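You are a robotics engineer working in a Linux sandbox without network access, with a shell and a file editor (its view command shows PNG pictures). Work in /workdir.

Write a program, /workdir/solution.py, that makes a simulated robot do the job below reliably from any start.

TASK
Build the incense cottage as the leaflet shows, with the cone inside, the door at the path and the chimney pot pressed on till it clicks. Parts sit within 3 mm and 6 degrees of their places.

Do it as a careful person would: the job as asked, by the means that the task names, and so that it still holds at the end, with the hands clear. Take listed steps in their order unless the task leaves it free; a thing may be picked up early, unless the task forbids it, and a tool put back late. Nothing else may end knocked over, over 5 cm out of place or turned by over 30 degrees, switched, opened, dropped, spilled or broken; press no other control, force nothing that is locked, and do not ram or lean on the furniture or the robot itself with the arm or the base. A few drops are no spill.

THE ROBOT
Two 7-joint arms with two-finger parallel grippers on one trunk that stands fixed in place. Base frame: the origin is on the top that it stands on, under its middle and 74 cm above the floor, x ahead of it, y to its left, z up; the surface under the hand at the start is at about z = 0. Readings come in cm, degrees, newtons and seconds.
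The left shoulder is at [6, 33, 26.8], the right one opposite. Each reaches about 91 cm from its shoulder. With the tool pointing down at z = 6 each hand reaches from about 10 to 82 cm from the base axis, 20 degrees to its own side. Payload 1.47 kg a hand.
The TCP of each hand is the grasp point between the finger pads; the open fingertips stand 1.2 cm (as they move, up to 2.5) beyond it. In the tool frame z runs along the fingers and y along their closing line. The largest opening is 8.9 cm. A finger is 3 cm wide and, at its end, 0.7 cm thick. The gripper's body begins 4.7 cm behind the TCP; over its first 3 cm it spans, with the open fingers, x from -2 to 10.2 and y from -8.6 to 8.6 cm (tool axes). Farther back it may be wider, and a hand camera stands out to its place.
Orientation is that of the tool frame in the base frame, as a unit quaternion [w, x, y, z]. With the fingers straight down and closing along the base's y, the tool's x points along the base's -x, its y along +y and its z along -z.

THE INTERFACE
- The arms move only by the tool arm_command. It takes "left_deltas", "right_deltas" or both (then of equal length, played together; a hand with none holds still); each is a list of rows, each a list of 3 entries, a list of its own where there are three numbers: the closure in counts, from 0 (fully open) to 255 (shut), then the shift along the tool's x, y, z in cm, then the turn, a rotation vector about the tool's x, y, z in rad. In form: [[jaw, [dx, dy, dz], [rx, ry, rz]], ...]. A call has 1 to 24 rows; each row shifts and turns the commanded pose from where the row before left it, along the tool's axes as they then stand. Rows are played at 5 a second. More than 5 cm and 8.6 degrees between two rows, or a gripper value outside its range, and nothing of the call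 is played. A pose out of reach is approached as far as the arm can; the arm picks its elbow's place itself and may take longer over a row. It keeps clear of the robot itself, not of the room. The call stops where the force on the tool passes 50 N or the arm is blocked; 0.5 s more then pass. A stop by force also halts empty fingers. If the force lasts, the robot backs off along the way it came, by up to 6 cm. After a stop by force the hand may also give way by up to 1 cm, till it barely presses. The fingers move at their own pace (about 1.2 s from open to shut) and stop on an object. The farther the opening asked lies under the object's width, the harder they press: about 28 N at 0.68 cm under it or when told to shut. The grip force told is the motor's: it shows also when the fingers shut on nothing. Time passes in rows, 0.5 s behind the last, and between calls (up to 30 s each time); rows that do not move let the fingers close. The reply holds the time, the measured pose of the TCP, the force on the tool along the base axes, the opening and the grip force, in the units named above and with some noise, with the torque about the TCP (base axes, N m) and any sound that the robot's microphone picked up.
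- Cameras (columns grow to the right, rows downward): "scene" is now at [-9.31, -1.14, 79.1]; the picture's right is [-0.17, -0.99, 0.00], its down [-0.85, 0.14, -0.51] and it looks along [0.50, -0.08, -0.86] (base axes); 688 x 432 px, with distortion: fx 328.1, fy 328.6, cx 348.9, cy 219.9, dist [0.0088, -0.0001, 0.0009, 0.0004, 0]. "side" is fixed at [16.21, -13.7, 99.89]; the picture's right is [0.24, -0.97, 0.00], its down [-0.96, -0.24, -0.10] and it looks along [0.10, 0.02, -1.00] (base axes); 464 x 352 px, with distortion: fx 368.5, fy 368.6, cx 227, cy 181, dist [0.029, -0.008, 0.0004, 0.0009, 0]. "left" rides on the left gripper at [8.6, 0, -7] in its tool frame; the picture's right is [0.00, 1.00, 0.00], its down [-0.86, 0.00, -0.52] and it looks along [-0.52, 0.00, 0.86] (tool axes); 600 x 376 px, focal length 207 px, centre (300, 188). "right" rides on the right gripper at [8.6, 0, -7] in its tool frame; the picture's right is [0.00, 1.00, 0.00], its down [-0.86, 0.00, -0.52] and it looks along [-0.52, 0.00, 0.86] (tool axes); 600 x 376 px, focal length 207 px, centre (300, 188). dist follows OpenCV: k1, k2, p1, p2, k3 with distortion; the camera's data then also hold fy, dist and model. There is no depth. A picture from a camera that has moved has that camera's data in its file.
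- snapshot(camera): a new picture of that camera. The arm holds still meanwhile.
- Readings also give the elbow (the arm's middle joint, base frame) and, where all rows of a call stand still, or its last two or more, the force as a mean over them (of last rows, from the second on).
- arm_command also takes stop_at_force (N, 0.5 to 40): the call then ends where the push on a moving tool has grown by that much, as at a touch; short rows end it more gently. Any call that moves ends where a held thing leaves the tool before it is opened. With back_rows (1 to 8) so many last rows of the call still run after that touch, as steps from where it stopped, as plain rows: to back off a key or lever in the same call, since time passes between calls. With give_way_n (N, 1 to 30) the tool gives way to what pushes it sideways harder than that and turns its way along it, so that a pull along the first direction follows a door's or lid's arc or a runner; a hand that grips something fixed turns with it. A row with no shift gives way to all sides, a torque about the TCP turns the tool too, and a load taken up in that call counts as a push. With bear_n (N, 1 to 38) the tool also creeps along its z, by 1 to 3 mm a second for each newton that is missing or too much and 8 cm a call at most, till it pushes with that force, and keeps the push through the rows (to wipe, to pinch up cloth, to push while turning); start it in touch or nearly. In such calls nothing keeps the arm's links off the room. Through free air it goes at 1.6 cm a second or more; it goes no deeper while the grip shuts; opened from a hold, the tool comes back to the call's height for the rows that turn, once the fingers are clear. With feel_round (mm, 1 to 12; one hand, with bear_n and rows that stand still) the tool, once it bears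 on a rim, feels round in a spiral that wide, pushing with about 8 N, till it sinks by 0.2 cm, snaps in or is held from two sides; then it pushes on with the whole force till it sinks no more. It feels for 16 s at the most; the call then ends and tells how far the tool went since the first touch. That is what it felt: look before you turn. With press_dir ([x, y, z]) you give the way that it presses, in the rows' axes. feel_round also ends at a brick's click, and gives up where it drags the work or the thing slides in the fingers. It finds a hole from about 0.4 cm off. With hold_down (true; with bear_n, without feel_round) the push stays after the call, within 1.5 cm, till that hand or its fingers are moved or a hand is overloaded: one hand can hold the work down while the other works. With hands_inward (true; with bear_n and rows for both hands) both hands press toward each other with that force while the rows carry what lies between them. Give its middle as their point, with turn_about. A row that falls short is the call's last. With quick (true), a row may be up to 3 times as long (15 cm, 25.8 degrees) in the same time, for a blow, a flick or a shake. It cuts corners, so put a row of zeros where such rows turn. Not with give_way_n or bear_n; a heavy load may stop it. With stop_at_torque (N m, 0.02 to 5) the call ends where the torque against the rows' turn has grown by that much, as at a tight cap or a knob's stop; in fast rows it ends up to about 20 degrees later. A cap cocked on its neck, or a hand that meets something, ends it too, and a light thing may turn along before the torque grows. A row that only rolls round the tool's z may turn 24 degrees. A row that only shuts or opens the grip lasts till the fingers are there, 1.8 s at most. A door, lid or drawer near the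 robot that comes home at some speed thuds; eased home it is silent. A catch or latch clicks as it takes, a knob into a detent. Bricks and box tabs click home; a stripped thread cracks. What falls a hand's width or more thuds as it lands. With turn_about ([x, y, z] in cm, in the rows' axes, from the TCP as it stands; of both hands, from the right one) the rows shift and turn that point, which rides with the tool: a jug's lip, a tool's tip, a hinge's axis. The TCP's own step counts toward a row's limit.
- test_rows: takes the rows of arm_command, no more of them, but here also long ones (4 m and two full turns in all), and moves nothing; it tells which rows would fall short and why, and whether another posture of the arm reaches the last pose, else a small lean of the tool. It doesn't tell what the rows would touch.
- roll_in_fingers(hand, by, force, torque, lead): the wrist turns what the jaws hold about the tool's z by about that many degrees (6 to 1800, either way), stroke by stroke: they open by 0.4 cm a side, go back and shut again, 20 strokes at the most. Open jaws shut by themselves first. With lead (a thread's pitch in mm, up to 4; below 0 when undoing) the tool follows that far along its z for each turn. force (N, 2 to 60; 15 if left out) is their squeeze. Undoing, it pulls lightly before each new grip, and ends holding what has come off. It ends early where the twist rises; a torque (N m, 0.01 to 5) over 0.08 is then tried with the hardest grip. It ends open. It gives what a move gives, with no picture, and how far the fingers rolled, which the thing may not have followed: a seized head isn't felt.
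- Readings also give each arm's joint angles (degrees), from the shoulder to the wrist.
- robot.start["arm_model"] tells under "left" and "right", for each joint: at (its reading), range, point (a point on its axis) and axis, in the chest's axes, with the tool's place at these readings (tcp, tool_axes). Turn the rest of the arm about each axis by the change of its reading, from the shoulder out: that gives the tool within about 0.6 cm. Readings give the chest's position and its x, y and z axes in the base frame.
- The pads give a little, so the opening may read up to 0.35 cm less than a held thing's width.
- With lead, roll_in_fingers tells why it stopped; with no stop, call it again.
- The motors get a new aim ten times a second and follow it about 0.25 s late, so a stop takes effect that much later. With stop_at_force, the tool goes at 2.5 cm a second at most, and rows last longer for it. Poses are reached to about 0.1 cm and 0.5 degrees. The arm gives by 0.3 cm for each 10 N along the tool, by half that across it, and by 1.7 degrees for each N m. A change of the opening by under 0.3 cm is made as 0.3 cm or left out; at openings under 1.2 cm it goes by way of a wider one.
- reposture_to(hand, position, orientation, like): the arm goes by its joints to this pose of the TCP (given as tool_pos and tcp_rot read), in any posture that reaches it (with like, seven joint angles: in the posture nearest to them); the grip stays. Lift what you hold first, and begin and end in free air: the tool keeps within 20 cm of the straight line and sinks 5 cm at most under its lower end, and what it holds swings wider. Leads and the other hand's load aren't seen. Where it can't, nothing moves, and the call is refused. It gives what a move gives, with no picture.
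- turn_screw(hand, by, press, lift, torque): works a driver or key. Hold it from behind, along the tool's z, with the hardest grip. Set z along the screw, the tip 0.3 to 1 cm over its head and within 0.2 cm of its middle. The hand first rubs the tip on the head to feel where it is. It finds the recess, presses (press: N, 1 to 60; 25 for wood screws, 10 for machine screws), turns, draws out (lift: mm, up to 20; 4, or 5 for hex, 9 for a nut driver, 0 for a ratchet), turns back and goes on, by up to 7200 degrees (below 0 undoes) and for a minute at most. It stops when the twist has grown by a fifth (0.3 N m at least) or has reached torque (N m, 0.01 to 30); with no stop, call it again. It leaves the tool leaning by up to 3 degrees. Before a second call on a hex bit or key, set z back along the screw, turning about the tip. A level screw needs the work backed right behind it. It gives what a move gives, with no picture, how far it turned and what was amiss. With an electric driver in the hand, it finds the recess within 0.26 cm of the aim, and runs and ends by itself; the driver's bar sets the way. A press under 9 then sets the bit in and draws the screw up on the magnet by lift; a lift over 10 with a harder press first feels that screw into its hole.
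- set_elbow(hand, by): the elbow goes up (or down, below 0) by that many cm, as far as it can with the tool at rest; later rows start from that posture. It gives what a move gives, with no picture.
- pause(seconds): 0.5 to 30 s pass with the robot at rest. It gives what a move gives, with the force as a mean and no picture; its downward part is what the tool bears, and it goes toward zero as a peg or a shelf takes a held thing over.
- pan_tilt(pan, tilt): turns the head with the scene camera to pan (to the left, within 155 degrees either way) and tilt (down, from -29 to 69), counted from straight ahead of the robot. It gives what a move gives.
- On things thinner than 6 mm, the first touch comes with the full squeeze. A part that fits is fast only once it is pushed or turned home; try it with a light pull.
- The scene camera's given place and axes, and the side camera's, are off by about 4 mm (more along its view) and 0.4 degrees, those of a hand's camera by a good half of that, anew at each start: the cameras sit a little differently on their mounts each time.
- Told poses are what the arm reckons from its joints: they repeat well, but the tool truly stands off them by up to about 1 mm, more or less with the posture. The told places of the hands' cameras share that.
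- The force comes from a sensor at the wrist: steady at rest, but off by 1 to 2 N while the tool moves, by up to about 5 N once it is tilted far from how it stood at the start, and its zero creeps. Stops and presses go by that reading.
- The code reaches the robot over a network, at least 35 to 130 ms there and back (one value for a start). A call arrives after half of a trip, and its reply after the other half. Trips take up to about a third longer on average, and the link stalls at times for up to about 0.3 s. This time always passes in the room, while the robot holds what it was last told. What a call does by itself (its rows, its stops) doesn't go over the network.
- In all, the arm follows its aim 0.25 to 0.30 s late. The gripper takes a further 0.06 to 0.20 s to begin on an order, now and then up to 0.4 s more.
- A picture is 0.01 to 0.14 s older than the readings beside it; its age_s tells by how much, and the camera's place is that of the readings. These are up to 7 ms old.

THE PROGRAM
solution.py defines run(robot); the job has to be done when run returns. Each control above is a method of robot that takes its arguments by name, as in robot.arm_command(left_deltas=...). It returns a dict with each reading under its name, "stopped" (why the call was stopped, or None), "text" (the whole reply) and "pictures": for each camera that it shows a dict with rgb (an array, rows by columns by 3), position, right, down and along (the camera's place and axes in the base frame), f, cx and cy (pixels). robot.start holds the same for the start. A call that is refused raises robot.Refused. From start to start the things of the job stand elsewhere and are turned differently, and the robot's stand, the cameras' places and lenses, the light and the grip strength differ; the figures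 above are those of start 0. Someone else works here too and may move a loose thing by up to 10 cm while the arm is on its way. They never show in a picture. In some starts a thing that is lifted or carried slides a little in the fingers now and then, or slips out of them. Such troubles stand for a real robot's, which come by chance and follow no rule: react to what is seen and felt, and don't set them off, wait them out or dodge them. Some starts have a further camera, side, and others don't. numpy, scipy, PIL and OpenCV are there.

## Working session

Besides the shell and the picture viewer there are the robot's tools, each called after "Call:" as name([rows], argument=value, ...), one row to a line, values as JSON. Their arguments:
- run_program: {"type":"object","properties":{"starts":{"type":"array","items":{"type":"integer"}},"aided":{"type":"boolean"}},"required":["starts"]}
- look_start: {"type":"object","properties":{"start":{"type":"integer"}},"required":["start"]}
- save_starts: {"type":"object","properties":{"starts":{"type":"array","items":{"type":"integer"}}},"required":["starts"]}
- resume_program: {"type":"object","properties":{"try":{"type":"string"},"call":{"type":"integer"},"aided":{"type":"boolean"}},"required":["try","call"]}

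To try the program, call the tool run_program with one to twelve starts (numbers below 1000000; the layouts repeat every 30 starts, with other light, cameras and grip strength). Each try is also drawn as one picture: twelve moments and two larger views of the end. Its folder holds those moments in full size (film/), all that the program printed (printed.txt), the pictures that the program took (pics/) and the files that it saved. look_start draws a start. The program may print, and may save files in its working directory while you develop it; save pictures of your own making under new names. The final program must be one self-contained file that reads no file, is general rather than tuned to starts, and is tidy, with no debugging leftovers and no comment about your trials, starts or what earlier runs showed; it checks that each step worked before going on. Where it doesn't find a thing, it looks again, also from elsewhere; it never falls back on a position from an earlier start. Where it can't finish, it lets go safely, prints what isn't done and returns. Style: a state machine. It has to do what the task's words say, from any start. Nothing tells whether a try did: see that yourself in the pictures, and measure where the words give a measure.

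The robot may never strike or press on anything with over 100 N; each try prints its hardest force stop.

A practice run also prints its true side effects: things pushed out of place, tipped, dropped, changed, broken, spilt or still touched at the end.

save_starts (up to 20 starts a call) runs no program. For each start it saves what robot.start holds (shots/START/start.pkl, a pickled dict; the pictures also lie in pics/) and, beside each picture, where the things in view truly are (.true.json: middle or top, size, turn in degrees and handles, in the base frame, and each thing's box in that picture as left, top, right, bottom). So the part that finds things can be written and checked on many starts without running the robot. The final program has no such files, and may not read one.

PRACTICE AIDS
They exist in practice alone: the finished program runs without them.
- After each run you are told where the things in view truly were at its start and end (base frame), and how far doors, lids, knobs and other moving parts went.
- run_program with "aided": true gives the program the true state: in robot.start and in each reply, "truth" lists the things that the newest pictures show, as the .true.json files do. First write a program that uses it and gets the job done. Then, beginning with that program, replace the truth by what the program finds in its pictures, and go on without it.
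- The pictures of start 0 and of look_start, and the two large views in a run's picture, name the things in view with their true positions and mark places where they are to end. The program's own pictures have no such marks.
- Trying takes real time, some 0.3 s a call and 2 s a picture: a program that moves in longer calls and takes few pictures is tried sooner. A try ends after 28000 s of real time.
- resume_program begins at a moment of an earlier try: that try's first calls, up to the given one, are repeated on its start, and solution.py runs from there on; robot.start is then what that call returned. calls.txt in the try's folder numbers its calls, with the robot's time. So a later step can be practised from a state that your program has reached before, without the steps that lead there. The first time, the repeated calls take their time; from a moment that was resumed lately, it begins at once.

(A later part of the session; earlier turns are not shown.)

```bash
cd /workdir && wc -l src/*.py dev/footer.py && cat build.sh && cat src/a_geom.py src/b_kit.py
```

```text
  221 src/a_geom.py
  108 src/b_kit.py
  364 src/c_vision.py
  193 src/d_motion.py
  292 src/e_bench.py
  245 src/f_plan.py
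  456 src/g_task.py
   84 dev/footer.py
 1963 total
#!/bin/sh
cd /workdir && cat src/*.py > solution.py && if [ "$1" != final ]; then cat dev/footer.py $1 >> solution.py; fi && python3 -c "import ast;ast.parse(open('solution.py').read())"
import collections
import functools
import itertools
import re

import cv2
import numpy as np
from scipy.spatial import ConvexHull
from scipy.spatial.transform import Rotation

# ------------------------------------------------------------------ geometry
# Lengths are in cm, angles in degrees; a pose is a 4 x 4 matrix.

X, Y, Z = np.eye(3)


def pose(place=(0, 0, 0), turn=None):
    out = np.eye(4)
    out[:3, 3] = place
    if turn is not None:
        out[:3, :3] = turn
    return out


def rot(axis, degrees):
    return Rotation.from_rotvec(np.asarray(axis, float) * np.radians(degrees)).as_matrix()


def flat(x, y, z, yaw):
    return pose((x, y, z), rot(Z, yaw))


def shifted(at, by):
    return pose(at[:3, 3] + by, at[:3, :3])


def inverse(at):
    return pose(-at[:3, :3].T @ at[:3, 3], at[:3, :3].T)


def carry(at, points):
    return np.asarray(points, float) @ at[:3, :3].T + at[:3, 3]


def rotvec(turn):
    return Rotation.from_matrix(turn).as_rotvec()


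def twist(six):
    """The pose of a shift (cm) and a rotation vector (rad)."""
    return pose(six[:3], Rotation.from_rotvec(six[3:]).as_matrix())


def yaw_of(at):
    return np.degrees(np.arctan2(at[1, 0], at[0, 0]))


def wrap(angle, period=360.0):
    return (angle + period / 2) % period - period / 2


def norm(v, axis=-1):
    return np.linalg.norm(v, axis=axis)


def unit(v):
    v = np.asarray(v, float)
    return v / np.maximum(norm(v), 1e-9)[..., None]


def between(a, b):
    """The angle between two directions."""
    return np.degrees(np.arccos(np.clip(unit(a) @ unit(b), -1, 1)))


def turn_onto(a, b):
    """The least turn that takes one direction to another."""
    return rot(unit(np.cross(a, b)), between(a, b))


def first(entry):
    return entry[0]


def apart(a, b):
    """Distance and angle between two poses."""
    return norm(a[:3, 3] - b[:3, 3]), np.degrees(norm(rotvec(a[:3, :3].T @ b[:3, :3])))


class Solid:
    """A convex body: its corners, its bounding planes and its edges."""

    def __init__(self, corners):
        self.corners = np.array(corners, float)
        hull = ConvexHull(self.corners)
        self.planes = np.unique(hull.equations.round(5) + 0.0, axis=0)
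        self.facets = self.corners[hull.simplices]
        self.edges = []
        for i, (facet, others) in enumerate(zip(hull.simplices, hull.neighbors)):
            for k, j in enumerate(others):
                n1, n2 = hull.equations[[i, j], :3]
                if i < j and n1 @ n2 < 0.9999:
                    self.edges.append((*self.corners[np.delete(facet, k)], n1, n2))

    def depth(self, points):
        """Signed distance of the points from the surface (never too large), negative inside."""
        return (points @ self.planes[:, :3].T + self.planes[:, 3]).max(axis=-1)

    def scatter(self, step):
        """Points strewn over the surface, about a step apart."""
        a, b, c = self.facets.transpose(1, 0, 2)
        area = norm(np.cross(b - a, c - a)) / 2
        random = np.random.default_rng(0)
        picks = random.choice(len(area), int(area.sum() / step ** 2) + 1, p=area / area.sum())
        return (self.facets[picks] * random.dirichlet((1, 1, 1), len(picks))[..., None]).sum(axis=1)

    def hides(self, eye, points, slack=0.03):
        """Whether the solid stands between the eye and each point."""
        start = self.planes[:, :3] @ eye + self.planes[:, 3] + slack
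        rate = (points - eye) @ self.planes[:, :3].T
        cut = -start / np.where(np.abs(rate) < 1e-9, 1e-9, rate)
        enter = np.where(rate < -1e-9, cut, 0).max(axis=1)
        leave = np.where(rate >= -1e-9, cut, 1).min(axis=1)
        return np.maximum(enter, 0) < np.minimum(leave, 1)


def box(x0, x1, y0, y1, z0, z1):
    return Solid(list(itertools.product((x0, x1), (y0, y1), (z0, z1))))


def plate(outline, thickness):
    """A convex outline in x and z, thick along y."""
    return Solid([(x, y, z) for x, z in outline for y in (-thickness / 2, thickness / 2)])


def circle(radius, z, x=0.0, y=0.0, sides=24):
    angles = np.arange(sides) * 2 * np.pi / sides
    return [(x + radius * np.cos(a), y + radius * np.sin(a), z) for a in angles]


def turned(*profile):
    """A round body from (radius, z) pairs."""
    return Solid([p for radius, z in profile for p in circle(radius, z)])


def oblong(x, y, length, width, z):
    return [(x + a * length / 2, y + b * width / 2, z) for a, b in ((-1, -1), (1, -1), (1, 1), (-1, 1))]


def thin_out(points, count):
    return points[np.linspace(0, len(points) - 1, min(count, len(points))).astype(int)]


class Shape:
    """A thing's model: convex solids, and marks (outlines drawn on a face, with that face's normal).

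    It is kept as points along its edges, for fitting, and points on its faces, for finding.
    """

    def __init__(self, colour, solids, marks=(), step=0.25):
        self.colour, self.solids = colour, solids
        self.corners = np.vstack([s.corners for s in solids])
        self.middle = (self.corners.min(axis=0) + self.corners.max(axis=0)) / 2
        self.radius = norm(self.corners - self.middle).max()
        lines = [edge for solid in solids for edge in solid.edges]
        for outline, normal in marks:
            ring = np.array(outline, float)
            lines += [(a, b, normal, normal) for a, b in zip(ring, np.roll(ring, -1, axis=0))]
        rows = []
        for a, b, n1, n2 in lines:
            count = max(1, round(norm(b - a) / step))
            rows += [(a + (b - a) * (k + 0.5) / count, unit(b - a), n1, n2) for k in range(count)]
        point, along, n1, n2 = np.array(rows).transpose(1, 0, 2)
        side = unit(n1 - n2) * 0.02
        bare = (self.depth(point + 0.01 * n1 - side) > 0) & (self.depth(point + 0.01 * n2 + side) > 0)
        bare &= (self.depth(point + 0.01 * n1 + side) > 0) & (self.depth(point + 0.01 * n2 - side) > 0)
        self.point, self.along, self.n1, self.n2 = point[bare], along[bare], n1[bare], n2[bare]
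        bend = (self.n1 * self.n2).sum(axis=1)
        self.is_mark = bend > 0.99995
        self.is_sharp = (bend < 0.85) | self.is_mark
        self.skin = np.vstack([self.point[~self.is_mark]] + [s.scatter(2 * step) for s in solids])
        self.skin = self.skin[self.depth(self.skin) > -0.01]

    def depth(self, points):
        return np.min([s.depth(points) for s in self.solids], axis=0)

    def hides(self, at, eye, points):
        """Whether the shape stands between the eye and each point."""
        back = inverse(at)
        eye, points = carry(back, eye), carry(back, points)
        near = norm(np.cross(unit(points - eye), self.middle - eye)) < self.radius
        if near.any():
            near[near] = np.any([s.hides(eye, points[near]) for s in self.solids], axis=0)
        return near


def lowest(shape, at):
    return (shape.corners @ at[2, :3]).min() + at[2, 3]


def highest(shape, at):
    return (shape.corners @ at[2, :3]).max() + at[2, 3]


def resting(shape, turn, place):
    """The pose, turned so, with the shape's middle over a place and its lowest point at that height."""
    return pose(place - turn @ shape.middle * (1, 1, 0) - lowest(shape, pose(turn=turn)) * Z, turn)


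ROOMY = 2.0


def gap(shape, at, other, other_at):
    """About how far two things are apart, up to ROOMY."""
    least = ROOMY
    if norm(carry(at, shape.middle) - carry(other_at, other.middle)) < shape.radius + other.radius + ROOMY:
        for a, b, a_in_b in ((shape, other, inverse(other_at) @ at), (other, shape, inverse(at) @ other_at)):
            points = carry(a_in_b, a.skin)
            near = ((points > b.corners.min(axis=0) - ROOMY) & (points < b.corners.max(axis=0) + ROOMY)).all(axis=1)
            least = b.depth(points[near]).min(initial=least)
    return least


# ------------------------------------------------------------------- the kit
# Walls and firs lie in their x-z plane, with z = 0 at the shoulder above the tab.

THICK, TAB, WALL_HEIGHT = 0.9, 0.85, 6.6
BASE_TOP, RACK_TOP = 2.4, 2.0
HOUSE = (-3.2, 1.4)


def tab(width):
    return box(-width / 2, width / 2, -THICK / 2, THICK / 2, -TAB, 0)


def wall(width, tab_width, openings):
    marks = [([(x0, side * THICK / 2, z0), (x1, side * THICK / 2, z0), (x1, side * THICK / 2, z1),
               (x0, side * THICK / 2, z1)], side * Y) for x0, x1, z0, z1 in openings for side in (-1, 1)]
    return Shape("pale", [box(-width / 2, width / 2, -THICK / 2, THICK / 2, 0, WALL_HEIGHT), tab(tab_width)], marks)


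def panes(middle):
    return [(middle + a, middle + b, z0, z1)
            for a, b in ((-1.15, -0.2), (0.2, 1.15)) for z0, z1 in ((2.5, 3.6), (4.0, 5.1))]


def fir(half, height, tab_width):
    tiers = [plate([(s * w * half, z * height) for w, z in ((low, z0), (high, z1)) for s in (-1, 1)], THICK)
             for low, high, z0, z1 in ((1.0, 0.5, 0, 0.32), (0.76, 0.32, 0.32, 0.645), (0.54, 0.095, 0.645, 1))]
    return Shape("green", tiers + [tab(tab_width)], step=0.2)


def base_shape():
    outline = [(a * x, b * y) for a in (-1, 1) for b in (-1, 1) for x, y in ((9.7, 7.5), (10.5, 6.7))]
    x, y = HOUSE
    slots = [(x, y + 3.55, 5.7, 1), (x, y - 3.55, 5.7, 1), (x + 4.75, y, 1, 4.1), (x - 4.75, y, 1, 4.1),
             (6.8, 4.0, 2.3, 1), (7.6, -2.5, 1.5, 1)]
    stones = [(-3.2, -3.7, 2, 0.9), (-2.9, -5.0, 2, 0.9), (-3.3, -6.3, 2, 0.9)]
    marks = [oblong(*slot, BASE_TOP) for slot in slots + stones] + [circle(1.46, BASE_TOP, x, y)]
    return Shape("pale", [Solid([(a, b, z) for a, b in outline for z in (0, BASE_TOP)])],
                 [(mark, Z) for mark in marks], step=0.35)


def rack_shape(slots):
    return Shape(None, [box(-5, 5, -8, 8, 0, RACK_TOP)],
                 [(oblong(0, y, length, 1, RACK_TOP), Z) for y, length in slots], step=0.4)


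def roof_shape():
    gable = [(x, s * y, z) for x in (-5.7, 5.7) for s in (-1, 1) for y, z in ((4.62, 0.68), (4.62, 1.05), (0, 3.95))]
    return Shape("red", [Solid(gable), box(-4.2, 4.2, -3.0, 3.0, 0, 0.7), box(-1.3, 1.3, -1.3, 1.3, 2.9, 6.37),
                         turned((0.79, 6.37), (0.79, 7.05), (0.52, 7.25))])


BASE = base_shape()
CUP = Shape("gold", [turned((1.25, 0), (1.37, 0.12), (1.37, 2.2))], [(circle(0.96, 2.21), Z)])
CONE = Shape("purple", [turned((0.66, 0), (0.78, 0.12), (0.78, 0.67), (0.3, 3.4))], step=0.15)
POT = Shape("orange", [turned((1.07, 0), (1.07, 2.0)), turned((1.05, 1.85), (1.2, 2.35), (1.2, 2.48))],
            [(circle(0.8, 2.5), Z)])
ROOF = roof_shape()
WINDOWS, DOOR = panes(-2.05) + panes(2.05), [(-1.2, 1.2, 0.3, 4.85), (-3.35, -2.05, 3.1, 4.8), (2.05, 3.35, 3.1, 4.8)]
WINDOW_WALL, DOOR_WALL, END_WALL = wall(8.4, 5.6, WINDOWS), wall(8.4, 5.6, DOOR), wall(8.0, 4.0, panes(0))
OPENINGS = {WINDOW_WALL: WINDOWS, DOOR_WALL: DOOR, END_WALL: panes(0)}
TALL_FIR = fir(2.3, 8.8, 2.2)
SHORT_FIR = fir(1.8, 5.8, 1.4)
TABS = {WINDOW_WALL: 5.6, DOOR_WALL: 5.6, END_WALL: 4.0, TALL_FIR: 2.2, SHORT_FIR: 1.4}
RACK_SLOTS = ((-5.2, 5.7), (0, 5.7), (5.2, 2.3)), ((-5.2, 4.1), (0, 4.1), (5.2, 1.5))
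RACKS = {rack_shape(slots): slots for slots in RACK_SLOTS}

# What else is in the way: the table, the leaflet, unknown things beside the kit, and the robot itself.
TABLE = Shape(None, [box(-100, 100, -100, 100, -5, 0)], step=50)
LEAFLET = Shape(None, [plate([(0, 0), (12, 26.5), (20, 26.5), (20, 0)], 140)], step=6)
UNKNOWN = Shape(None, [box(-30, 30, 0, 40, 0, 12)], step=6)
POLE = Shape(None, [turned((8, 0), (8, 19)), box(-12, 3, -3, 3, 0, 60)], step=4)
COLUMN = Shape(None, [turned((6.4, 0), (6.4, 1.5)), turned((5.2, 0), (5.2, 30))], step=3)
ROBOT = [(POLE, pose()), (COLUMN, pose((6, 33, 0))), (COLUMN, pose((6, -33, 0)))]
KEEP_OUT = Shape(None, [turned((7.4, 0), (7.4, 12))], step=3), pose((6, -33, 0))

# ----------------------------------------------------------------- the hands

FULL_OPENING = 8.9


def tip_reach(opening):
    """How far beyond the TCP the fingertips stand: the fingers swing on links of 5.5 cm."""
    return np.sqrt(5.5 ** 2 - (opening / 2 - 0.9) ** 2) - 3.0


@functools.lru_cache(maxsize=None)
def hand_shape(millimetres, camera):
    """Fingers, links and housing in the tool frame, with or without the camera on its bracket."""
    tip, half = tip_reach(millimetres / 10), millimetres / 20
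    solids = [Solid([(a * x, b * y, z) for a in (-1, 1) for b in (-1, 1)
                     for x, y, z in ((2.7, 5.2, -6.3), (3.9, 5.6, -13.0), (4.3, 4.3, -29.0))])]
    for side in (-1, 1):
        for width, outline in (
                (1.55, [(half, tip), (half + 0.7, tip), (half + 0.7, tip - 4.3), (half, tip - 4.3)]),
                (0.9, [(half, tip - 0.9), (half + 1.25, tip - 0.9), (half + 1.25, tip - 4.3), (half, tip - 4.3)]),
                (1.5, [(half + 0.2, tip - 4.1), (half + 1.6, tip - 3.9), (half + 3.6, tip - 5.7),
                       (half + 3.9, tip - 6.6), (5.2, -9.6), (1.2, -7.4)])):
            solids.append(Solid([(x, side * y, z) for x in (-width, width) for y, z in outline]))
    if camera:
        solids += [box(7.0, 10.8, -2.2, 2.2, -10.0, -6.0), box(3.0, 9.0, -1.0, 1.0, -14.0, -8.0),
                   box(-6.5, -3.5, -1.5, 1.5, -14.0, -9.0)]
    return Shape(None, solids, step=0.5)


def hand(opening, camera=True):
    return hand_shape(int(round(np.clip(opening, 0, FULL_OPENING) * 10)), camera)
```

```bash
cd /workdir && cat src/c_vision.py
```

```text
# -------------------------------------------------------------------- seeing

# Each colour is a choice of ranges: hue, saturation, and brightness relative to the base's grey.
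COLOURS = {
    "pale": [((-999, 999), (-1, 0.17), (0.42, 9))],
    "white": [((-999, 999), (-1, 0.17), (1.13, 9))],
    None: [((-999, 999), (-9, 9), (-9, 9))],
    "gold": [((27, 58), (0.56, 2), (0.15, 9)), ((41, 62), (0.35, 2), (0.5, 9)), ((33, 70), (0.12, 2), (1.25, 9))],
    "purple": [((250, 315), (0.2, 0.8), (0.15, 9))],
    "green": [((85, 146), (0.15, 0.6), (0.15, 9))],
    "red": [((2, 17), (0.36, 0.8), (0.22, 9))],
    "orange": [((-5, 26), (0.63, 2), (-1, 9)), ((12, 30), (0.38, 2), (1.0, 9))],
}


class Camera:
    """What has been learnt of a hand camera: how it sits on its mount, and how it sees the base's grey."""

    def __init__(self):
        self.correction = np.zeros(6)
        self.grey = np.full(3, 160.0)
        self.calibrated = False


class Picture:
    """A hand camera's picture, with the pose and opening of the hand that took it."""

    def __init__(self, data, camera, tool, opening):
        self.camera, self.tool, self.opening = camera, tool, opening
        self.rgb = cv2.GaussianBlur(np.asarray(data["rgb"], np.float32), (0, 0), 0.6)
        u, _, vt = np.linalg.svd(np.column_stack([data["right"], data["down"], data["along"]]))
        self.told = pose(data["position"], u @ vt)
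        self.focal = np.array([data["f"], data.get("fy", data["f"])])
        self.centre = np.array([data["cx"], data["cy"]]) - 0.5
        self.size = np.array(self.rgb.shape[1::-1])
        self.refresh()

    def refresh(self):
        """Take over the camera's present calibration."""
        self.eye = self.told @ twist(self.camera.correction)
        self.maps = {}
        self.covered = np.zeros(self.rgb.shape[:2], np.uint8)
        self.cover(hand(self.opening, False), self.tool, 3 if self.camera.calibrated else 15)

    def balance(self):
        """A first guess at the camera's grey: the colour of the palest things in view."""
        rgb = self.rgb[(self.covered == 0) & (self.rgb.max(axis=2) < 250)]
        self.camera.grey = 0.9 * np.median(rgb[rgb.min(axis=1) >= np.percentile(rgb.min(axis=1), 90)], axis=0)

    def cover(self, shape, at, margin):
        """Leave out the pixels of a thing that rides with the camera."""
        self.covered |= cv2.dilate(self.silhouette(shape, at), np.ones((margin, margin)))

    def pixels(self, in_camera):
        return in_camera[..., :2] / np.maximum(in_camera[..., 2:], 0.2) * self.focal + self.centre

    def project(self, points):
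        return self.pixels(carry(inverse(self.eye), points))

    def silhouette(self, shape, at):
        mask = np.zeros(self.rgb.shape[:2], np.uint8)
        for solid in shape.solids:
            corners = carry(inverse(self.eye) @ at, solid.corners)
            ahead, behind = corners[corners[:, 2] > 1], corners[corners[:, 2] <= 1]
            cuts = [a + (b - a) * (a[2] - 1) / (a[2] - b[2]) for a in ahead for b in behind]
            if len(ahead):
                outline = np.int32(np.round(8 * self.pixels(np.array([*ahead, *cuts]))))
                cv2.fillConvexPoly(mask, cv2.convexHull(outline), 1, shift=3)
        return mask

    def at(self, image, pixels):
        index = np.clip(np.rint(pixels), 0, self.size - 1).astype(np.int32)
        return image[index[..., 1], index[..., 0]]

    def shows(self, pixels):
        """Whether these pixels lie in the picture and are not covered by the hand."""
        return ((pixels > 2) & (pixels < self.size - 3)).all(axis=-1) & (self.at(self.covered, pixels) == 0)

    def sees(self, points, others):
        """Whether these points are in view, and not behind one of the other things."""
        seen = self.shows(self.project(points))
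        for other, other_at in others:
            seen[seen] = ~other.hides(other_at, self.eye[:3, 3], points[seen])
        return seen

    def colour(self, name):
        """For each pixel, how well it has this colour: 0 to 1."""
        if name not in self.maps:
            hsv = cv2.cvtColor(np.float32(self.rgb / self.camera.grey / 2), cv2.COLOR_RGB2HSV)
            values = (hsv[..., 0] + 30) % 360 - 30, hsv[..., 1], 2 * hsv[..., 2]
            self.maps[name] = np.max([
                np.min([np.clip(0.5 + np.minimum(v - low, high - v) / soft, 0, 1)
                        for v, (low, high), soft in zip(values, ranges, (4, 0.1, 0.15))], axis=0)
                for ranges in COLOURS[name]], axis=0).astype(np.float32)
        return self.maps[name]

    def outline(self, shape, at, others=()):
        """The shape's edge points that can be seen: their indices, pixels, and normals in the picture.

        A normal points out of the shape where the edge is part of its silhouette, which is also told.
        """
        eye, turn = self.eye[:3, 3], at[:3, :3]
        points = carry(at, shape.point)
        view = (eye - points) @ turn
        front1, front2 = (shape.n1 * view).sum(axis=1) > 0, (shape.n2 * view).sum(axis=1) > 0
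        rim = front1 != front2
        steep = (shape.n1 * unit(view)).sum(axis=1) > 0.25
        wanted = rim | (front1 & shape.is_sharp & (steep | ~shape.is_mark))
        index = np.flatnonzero(wanted & (points[:, 2] > -0.3))
        index = index[self.sees(points[index], [(shape, at), *others])]
        pixels = self.project(points[index])
        normals = unit(self.project(points[index] + 0.01 * shape.along[index] @ turn.T) - pixels)[:, ::-1] * (1, -1)
        outward = self.project(points[index] + 0.01 * (shape.n1 + shape.n2)[index] @ turn.T) - pixels
        normals *= np.where((normals * outward).sum(axis=1) < 0, -1, 1)[:, None]
        return index, pixels, normals, rim[index]

    def edges(self, pixels, normals, rim, colour, reach):
        """Seek an edge along each normal; gives its offset in pixels and its strength."""
        if not len(pixels):
            return np.zeros(0), np.zeros(0)
        steps = np.arange(-reach - 1, reach + 1.01, 0.5)
        line = pixels[:, None] + steps[:, None] * normals[:, None]
        aside = (normals[:, ::-1] * (1, -1))[:, None]

        def across(image):
            return sum(cv2.remap(image, np.float32(line + k * aside), None, cv2.INTER_CUBIC,
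                                 borderMode=cv2.BORDER_REPLICATE) for k in (-1, 0, 1)) / 3

        rgb, own = across(self.rgb), across(self.colour(colour))
        rise = norm(rgb[:, 2:] - rgb[:, :-2])
        rise = np.hypot(rise, 25 * rim[:, None] * np.maximum(own[:, :-2] - own[:, 2:], 0))
        before, here, after = rise[:, :-2], rise[:, 1:-1], rise[:, 2:]
        peaks = np.where((here > before) & (here >= after) & self.shows(line[:, 2:-2]), here, 0)
        best = (np.sqrt(peaks) * np.exp(-0.5 * (steps[2:-2] / reach) ** 2)).argmax(axis=1)
        a, b, c, strength = (v[np.arange(len(best)), best] for v in (before, here, after, peaks))
        return steps[2:-2][best] + np.clip(0.25 * (a - c) / np.minimum(a - 2 * b + c, -1e-6), -0.3, 0.3), strength


EDGE_STRENGTH = 5.0


def votes(normals):
    """Weights for edge points, 1 on average, such that the edges of each direction count alike."""
    weights = 1 / (3 + ((normals @ normals.T) ** 8).sum(axis=1))
    return weights * len(weights) / max(weights.sum(), 1e-9)


def adjust(scene, sigma, reaches):
    """Find the numbers for which models' edges lie best on the pictures' edges.

    scene(numbers) lists (picture, its eye, shape, its pose, the things that may hide it).
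    The numbers are expected near zero, within sigma. Gives them and their covariance.
    """
    sigma = np.asarray(sigma, float)
    numbers, prior = np.zeros(len(sigma)), np.diag(sigma ** -2)
    weight_sum = prior
    for reach in reaches:
        matches = []
        for picture, eye, shape, at, others in scene(numbers):
            picture.eye = eye
            index, pixels, normals, rim = picture.outline(shape, at, others)
            offset, strength = picture.edges(pixels, normals, rim, shape.colour, reach)
            good = strength > EDGE_STRENGTH
            matches.append((shape.point[index[good]], (pixels + offset[:, None] * normals)[good], normals[good],
                            (votes(normals) * np.minimum(strength / 15, 1))[good]))

        def misses(trial):
            return np.concatenate([((picture.pixels(carry(inverse(eye) @ at, points)) - found) * normals).sum(axis=1)
                                   for (picture, eye, _, at, _), (points, found, normals, _)
                                   in zip(scene(trial), matches)])

        miss, trust = misses(numbers), np.concatenate([m[3] for m in matches])
        slope = np.column_stack([(misses(numbers + step) - miss) / 1e-4 for step in 1e-4 * np.eye(len(sigma))])
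        step = np.zeros(len(sigma))
        for scale in reach * np.array([2, 1, 0.7, 0.5, 0.4, 0.4]):
            weighted = slope.T * trust / (1 + ((miss + slope @ step) / scale) ** 2) ** 2
            weight_sum = weighted @ slope + prior
            step = -np.linalg.solve(weight_sum, weighted @ miss + prior @ numbers)
        numbers = numbers + step
    return numbers, np.linalg.inv(weight_sum)


def nudged(at, frame, numbers):
    """A pose shifted along and turned about the axes of a frame."""
    return frame @ twist(numbers) @ inverse(frame) @ at


# How far a pose may be off: shifts in cm, then turns in rad.
STANDING = (1.0, 1.0, 0.004, 1e-4, 1e-4, 0.2)
UPRIGHT = (1.0, 1.0, 0.1, 1e-4, 1e-4, 0.2)
ANYHOW = (1.0, 1.0, 1.0, 0.3, 0.3, 0.3)
IN_SEAT = (0.04, 0.04, 0.04, 0.005, 0.005, 0.01)


def fit(pictures, shape, at, others=(), sigma=STANDING, frame=None):
    """The pose near the given one that fits the pictures best. sigma is told in a frame, or at the shape's middle."""
    frame = pose(carry(at, shape.middle)) if frame is None else frame

    def scene(numbers):
        moved = nudged(at, frame, numbers)
        return [(picture, picture.eye, shape, moved, others) for picture in pictures]

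    return nudged(at, frame, adjust(scene, sigma, (7, 4.5, 2.5, 1.5, 1.5))[0])


def evidence(pictures, shape, at, others=()):
    """How well the pictures bear out a pose, 0 to 1: edges where it has them, and its colour (or glare) within.

    Gives None where they show too little of that place to tell.
    """
    on_edge, weights, coloured, in_view = [], [], [], 0
    points = carry(at, shape.middle + 0.9 * (thin_out(shape.skin, 200) - shape.middle))
    for picture in pictures:
        index, pixels, normals, rim = picture.outline(shape, at, others)
        offset, strength = picture.edges(pixels, normals, rim, shape.colour, 2.0)
        on_edge.append((np.abs(offset) < 1.0) & (strength > EDGE_STRENGTH))
        weights.append(votes(normals) * np.where(rim | shape.is_mark[index] | on_edge[-1], 1, 0.3))
        seen = picture.sees(points, others)
        pixels = picture.project(points[seen])
        glare = picture.at(picture.rgb, pixels).max(axis=1, initial=0) > 240
        coloured.append(np.maximum(picture.at(picture.colour(shape.colour), pixels), glare))
        in_view = max(in_view, seen.mean())
    on_edge, coloured = np.concatenate(on_edge), np.concatenate(coloured)
    if len(on_edge) < (15 if in_view > 0.25 else 60) or not len(coloured):
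        return None
    return float(np.average(on_edge, weights=np.concatenate(weights)) * min(1.0, coloured.mean() / 0.7))


def calibrate(camera, pictures, base, others):
    """Find how the camera sits on its mount from pictures of the base; gives the base's pose."""
    def placed(numbers):
        return nudged(base, pose(base[:3, 3]), [*numbers[6:8], -base[2, 3], 0, 0, numbers[8]])

    def scene(numbers):
        correction = twist(camera.correction + numbers[:6])
        return [(picture, picture.told @ correction, BASE, placed(numbers), others) for picture in pictures]

    numbers, _ = adjust(scene, [0.3] * 3 + [0.005] * 3 + [1, 1, 0.1], (9, 6, 4, 2.5, 1.5, 1.5))
    base = placed(numbers)
    camera.correction = camera.correction + numbers[:6]
    camera.calibrated = True
    plain = carry(base, [(x, y, BASE_TOP) for x in np.arange(3, 9.5, 0.5) for y in (-6, -5, -4, -1, 0, 1, 2, 6)])
    greys = []
    for picture in pictures:
        picture.refresh()
        pixels = picture.project(plain)
        greys.append(picture.at(picture.rgb, pixels[picture.shows(pixels)]))
    if sum(map(len, greys)):
        camera.grey = np.median(np.vstack(greys), axis=0)
    return base


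def face_match(pictures, at, others):
    """For each kind of wall, how well its openings match where the face of a wall at this pose is not plain."""
    x, z = (v.ravel() for v in np.meshgrid(np.arange(-3.6, 3.7, 0.15), np.arange(1.5, 6.1, 0.15)))
    holes = np.array([np.any([(x > x0) & (x < x1) & (z > z0) & (z < z1) for x0, x1, z0, z1 in openings], axis=0)
                      for openings in OPENINGS.values()])
    basis = np.column_stack([x ** 0, x, z, x * x, x * z, z * z])
    total, area_sum = np.zeros(len(holes)), 300.0
    for picture in pictures:
        side = np.sign(carry(inverse(at), picture.eye[:3, 3])[1])
        points = carry(at, np.column_stack([x, np.full_like(x, side * THICK / 2), z]))
        seen = picture.sees(points, others)
        if seen.mean() > 0.7:
            pixels = picture.project(points)
            rgb, plain = picture.at(picture.rgb, pixels), seen & ~holes.any(axis=0)
            stray = np.sqrt(norm(rgb - basis @ np.linalg.lstsq(basis[plain], rgb[plain], rcond=None)[0]))
            area = cv2.contourArea(cv2.convexHull(np.float32(pixels[seen])))
            total += area * np.nan_to_num(np.corrcoef(stray[seen], holes[:, seen])[0, 1:])
            area_sum += area
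    return dict(zip(OPENINGS, total / area_sum))


class Search:
    """Seeks a shape by its colour, among the things that are known.

    Pixels that show a thing of its colour tell nothing; nor does the want of colour where a thing may hide it.
    Against the base, which is pale too, a wall shows only where it is brighter.
    """

    def __init__(self, pictures, shape, known):
        self.pictures, self.shape = pictures, shape
        self.gap = float(np.clip(shape.radius * 0.07, 0.25, 0.7))
        self.inner = shape.middle + 0.85 * (thin_out(shape.skin, 40) - shape.middle)
        self.border = thin_out(np.flatnonzero(~shape.is_mark), 120)
        self.maps, self.telling = [], []
        for picture in pictures:
            colour, telling = picture.colour(shape.colour).copy(), np.float32(picture.covered == 0)
            telling[[0, -1]] = telling[:, [0, -1]] = 0
            for other, at in known:
                inside = picture.silhouette(other, at) > 0
                if other is BASE and shape.colour == "pale":
                    colour[inside] = picture.colour("white")[inside]
                    telling[inside] *= np.maximum(colour[inside], 0.4)
                elif other.colour == shape.colour or other is LEAFLET:
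                    telling[inside] = 0
                elif other not in (BASE, *RACKS):
                    telling[inside] *= colour[inside] > 0.5
            self.maps.append(colour * (telling > 0))
            self.telling.append(telling)

    def mean(self, images, points_and_weights):
        """The images' mean over sets of points (for each picture its own), and how many points tell."""
        total, count = 0, 0
        for picture, image, mask, (points, weights) in zip(self.pictures, images, self.telling, points_and_weights):
            pixels = picture.project(points)
            seen = picture.at(mask, pixels) * weights
            total, count = total + (picture.at(image, pixels) * seen).sum(axis=-1), count + seen.sum(axis=-1)
        return total / np.maximum(count, 1), count

    def score(self, poses, gap):
        """Poses score by the shape's colour on its faces and just within its outline, and the want of it outside."""
        shape, scores = self.shape, np.zeros(len(poses))
        points = self.inner @ poses[:, :3, :3].transpose(0, 2, 1) + poses[:, None, :3, 3]
        inside, count = self.mean(self.maps, itertools.repeat((points, 1.0)))
        keep = (inside > 0.45) & (count > 0.6 * len(self.inner))
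        points, n1, n2, along = (v[self.border] @ poses[keep, :3, :3].transpose(0, 2, 1)
                                 for v in (shape.point, shape.n1, shape.n2, shape.along))
        points += poses[keep, None, :3, 3]
        within, beyond = [], []
        for picture in self.pictures:
            view = picture.eye[:3, 3] - points
            out = unit(np.cross(along, view))
            out *= gap * np.sign((out * (n1 + n2)).sum(axis=-1, keepdims=True))
            rim = 1.0 * (((n1 * view).sum(axis=-1) > 0) != ((n2 * view).sum(axis=-1) > 0))
            within.append((points - 0.6 * out, rim))
            beyond.append((points + out, rim))
        scores[keep] = (inside[keep] + self.mean(self.maps, within)[0]) / 2 - 0.8 * self.mean(self.maps, beyond)[0]
        return scores * count / (count + 0.3 * len(self.inner))

    def climb(self, at, sigma):
        """Better a pose by random trials, in ever smaller steps."""
        random = np.random.default_rng(0)
        for share in (0.6, 0.5, 0.4, 0.3, 0.2, 0.15):
            steps = random.normal(size=(int(25 * sum(s > 0.15 for s in sigma)), 6)) * sigma * share
            steps[0] = 0
            trials = np.array([nudged(at, pose(carry(at, self.shape.middle)), step) for step in steps])
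            scores = self.score(trials, self.gap * (0.3 + 1.5 * share))
            at = trials[scores.argmax()]
        return scores.max(), at

    def poses(self, rests, low, high, sigma, count):
        """Likely poses, the best first: within sigma of one of the rests (poses at x = y = 0), between two corners."""
        (x0, y0), (x1, y1) = low, high
        step, middle = 1.6 * self.gap, self.shape.middle
        grid = np.array([(x, y, 0) for x in np.arange(x0, x1, step) for y in np.arange(y0, y1, step)]).reshape(-1, 3)
        grown = [cv2.dilate(image, np.ones((7, 7))) for image in self.maps]
        found, likely = [], {}
        for rest in rests:
            x, y, z = carry(rest, middle)
            if round(z * 2) not in likely:
                likely[round(z * 2)] = grid[self.mean(grown, itertools.repeat((grid[:, None] + z * Z, 1.0)))[0] > 0.55]
            trials = np.repeat(rest[None], len(likely[round(z * 2)]), axis=0)
            trials[:, :3, 3] += likely[round(z * 2)] - (x, y, 0)
            scores = self.score(trials, 1.3 * self.gap)
            found += [(scores[k], trials[k]) for k in np.argsort(-scores)[:30] if scores[k] > 0.25]
        best = []
        for _, at in sorted(found, key=lambda entry: -entry[0]):
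            if len(best) < count and all(norm(carry(at, middle) - carry(other, middle)) > 0.3 * self.shape.radius + 0.6
                                         or apart(at, other)[1] > 40 for other in best):
                best.append(at)
        return [at for _, at in sorted((self.climb(at, sigma) for at in best), key=lambda entry: -entry[0])]
```

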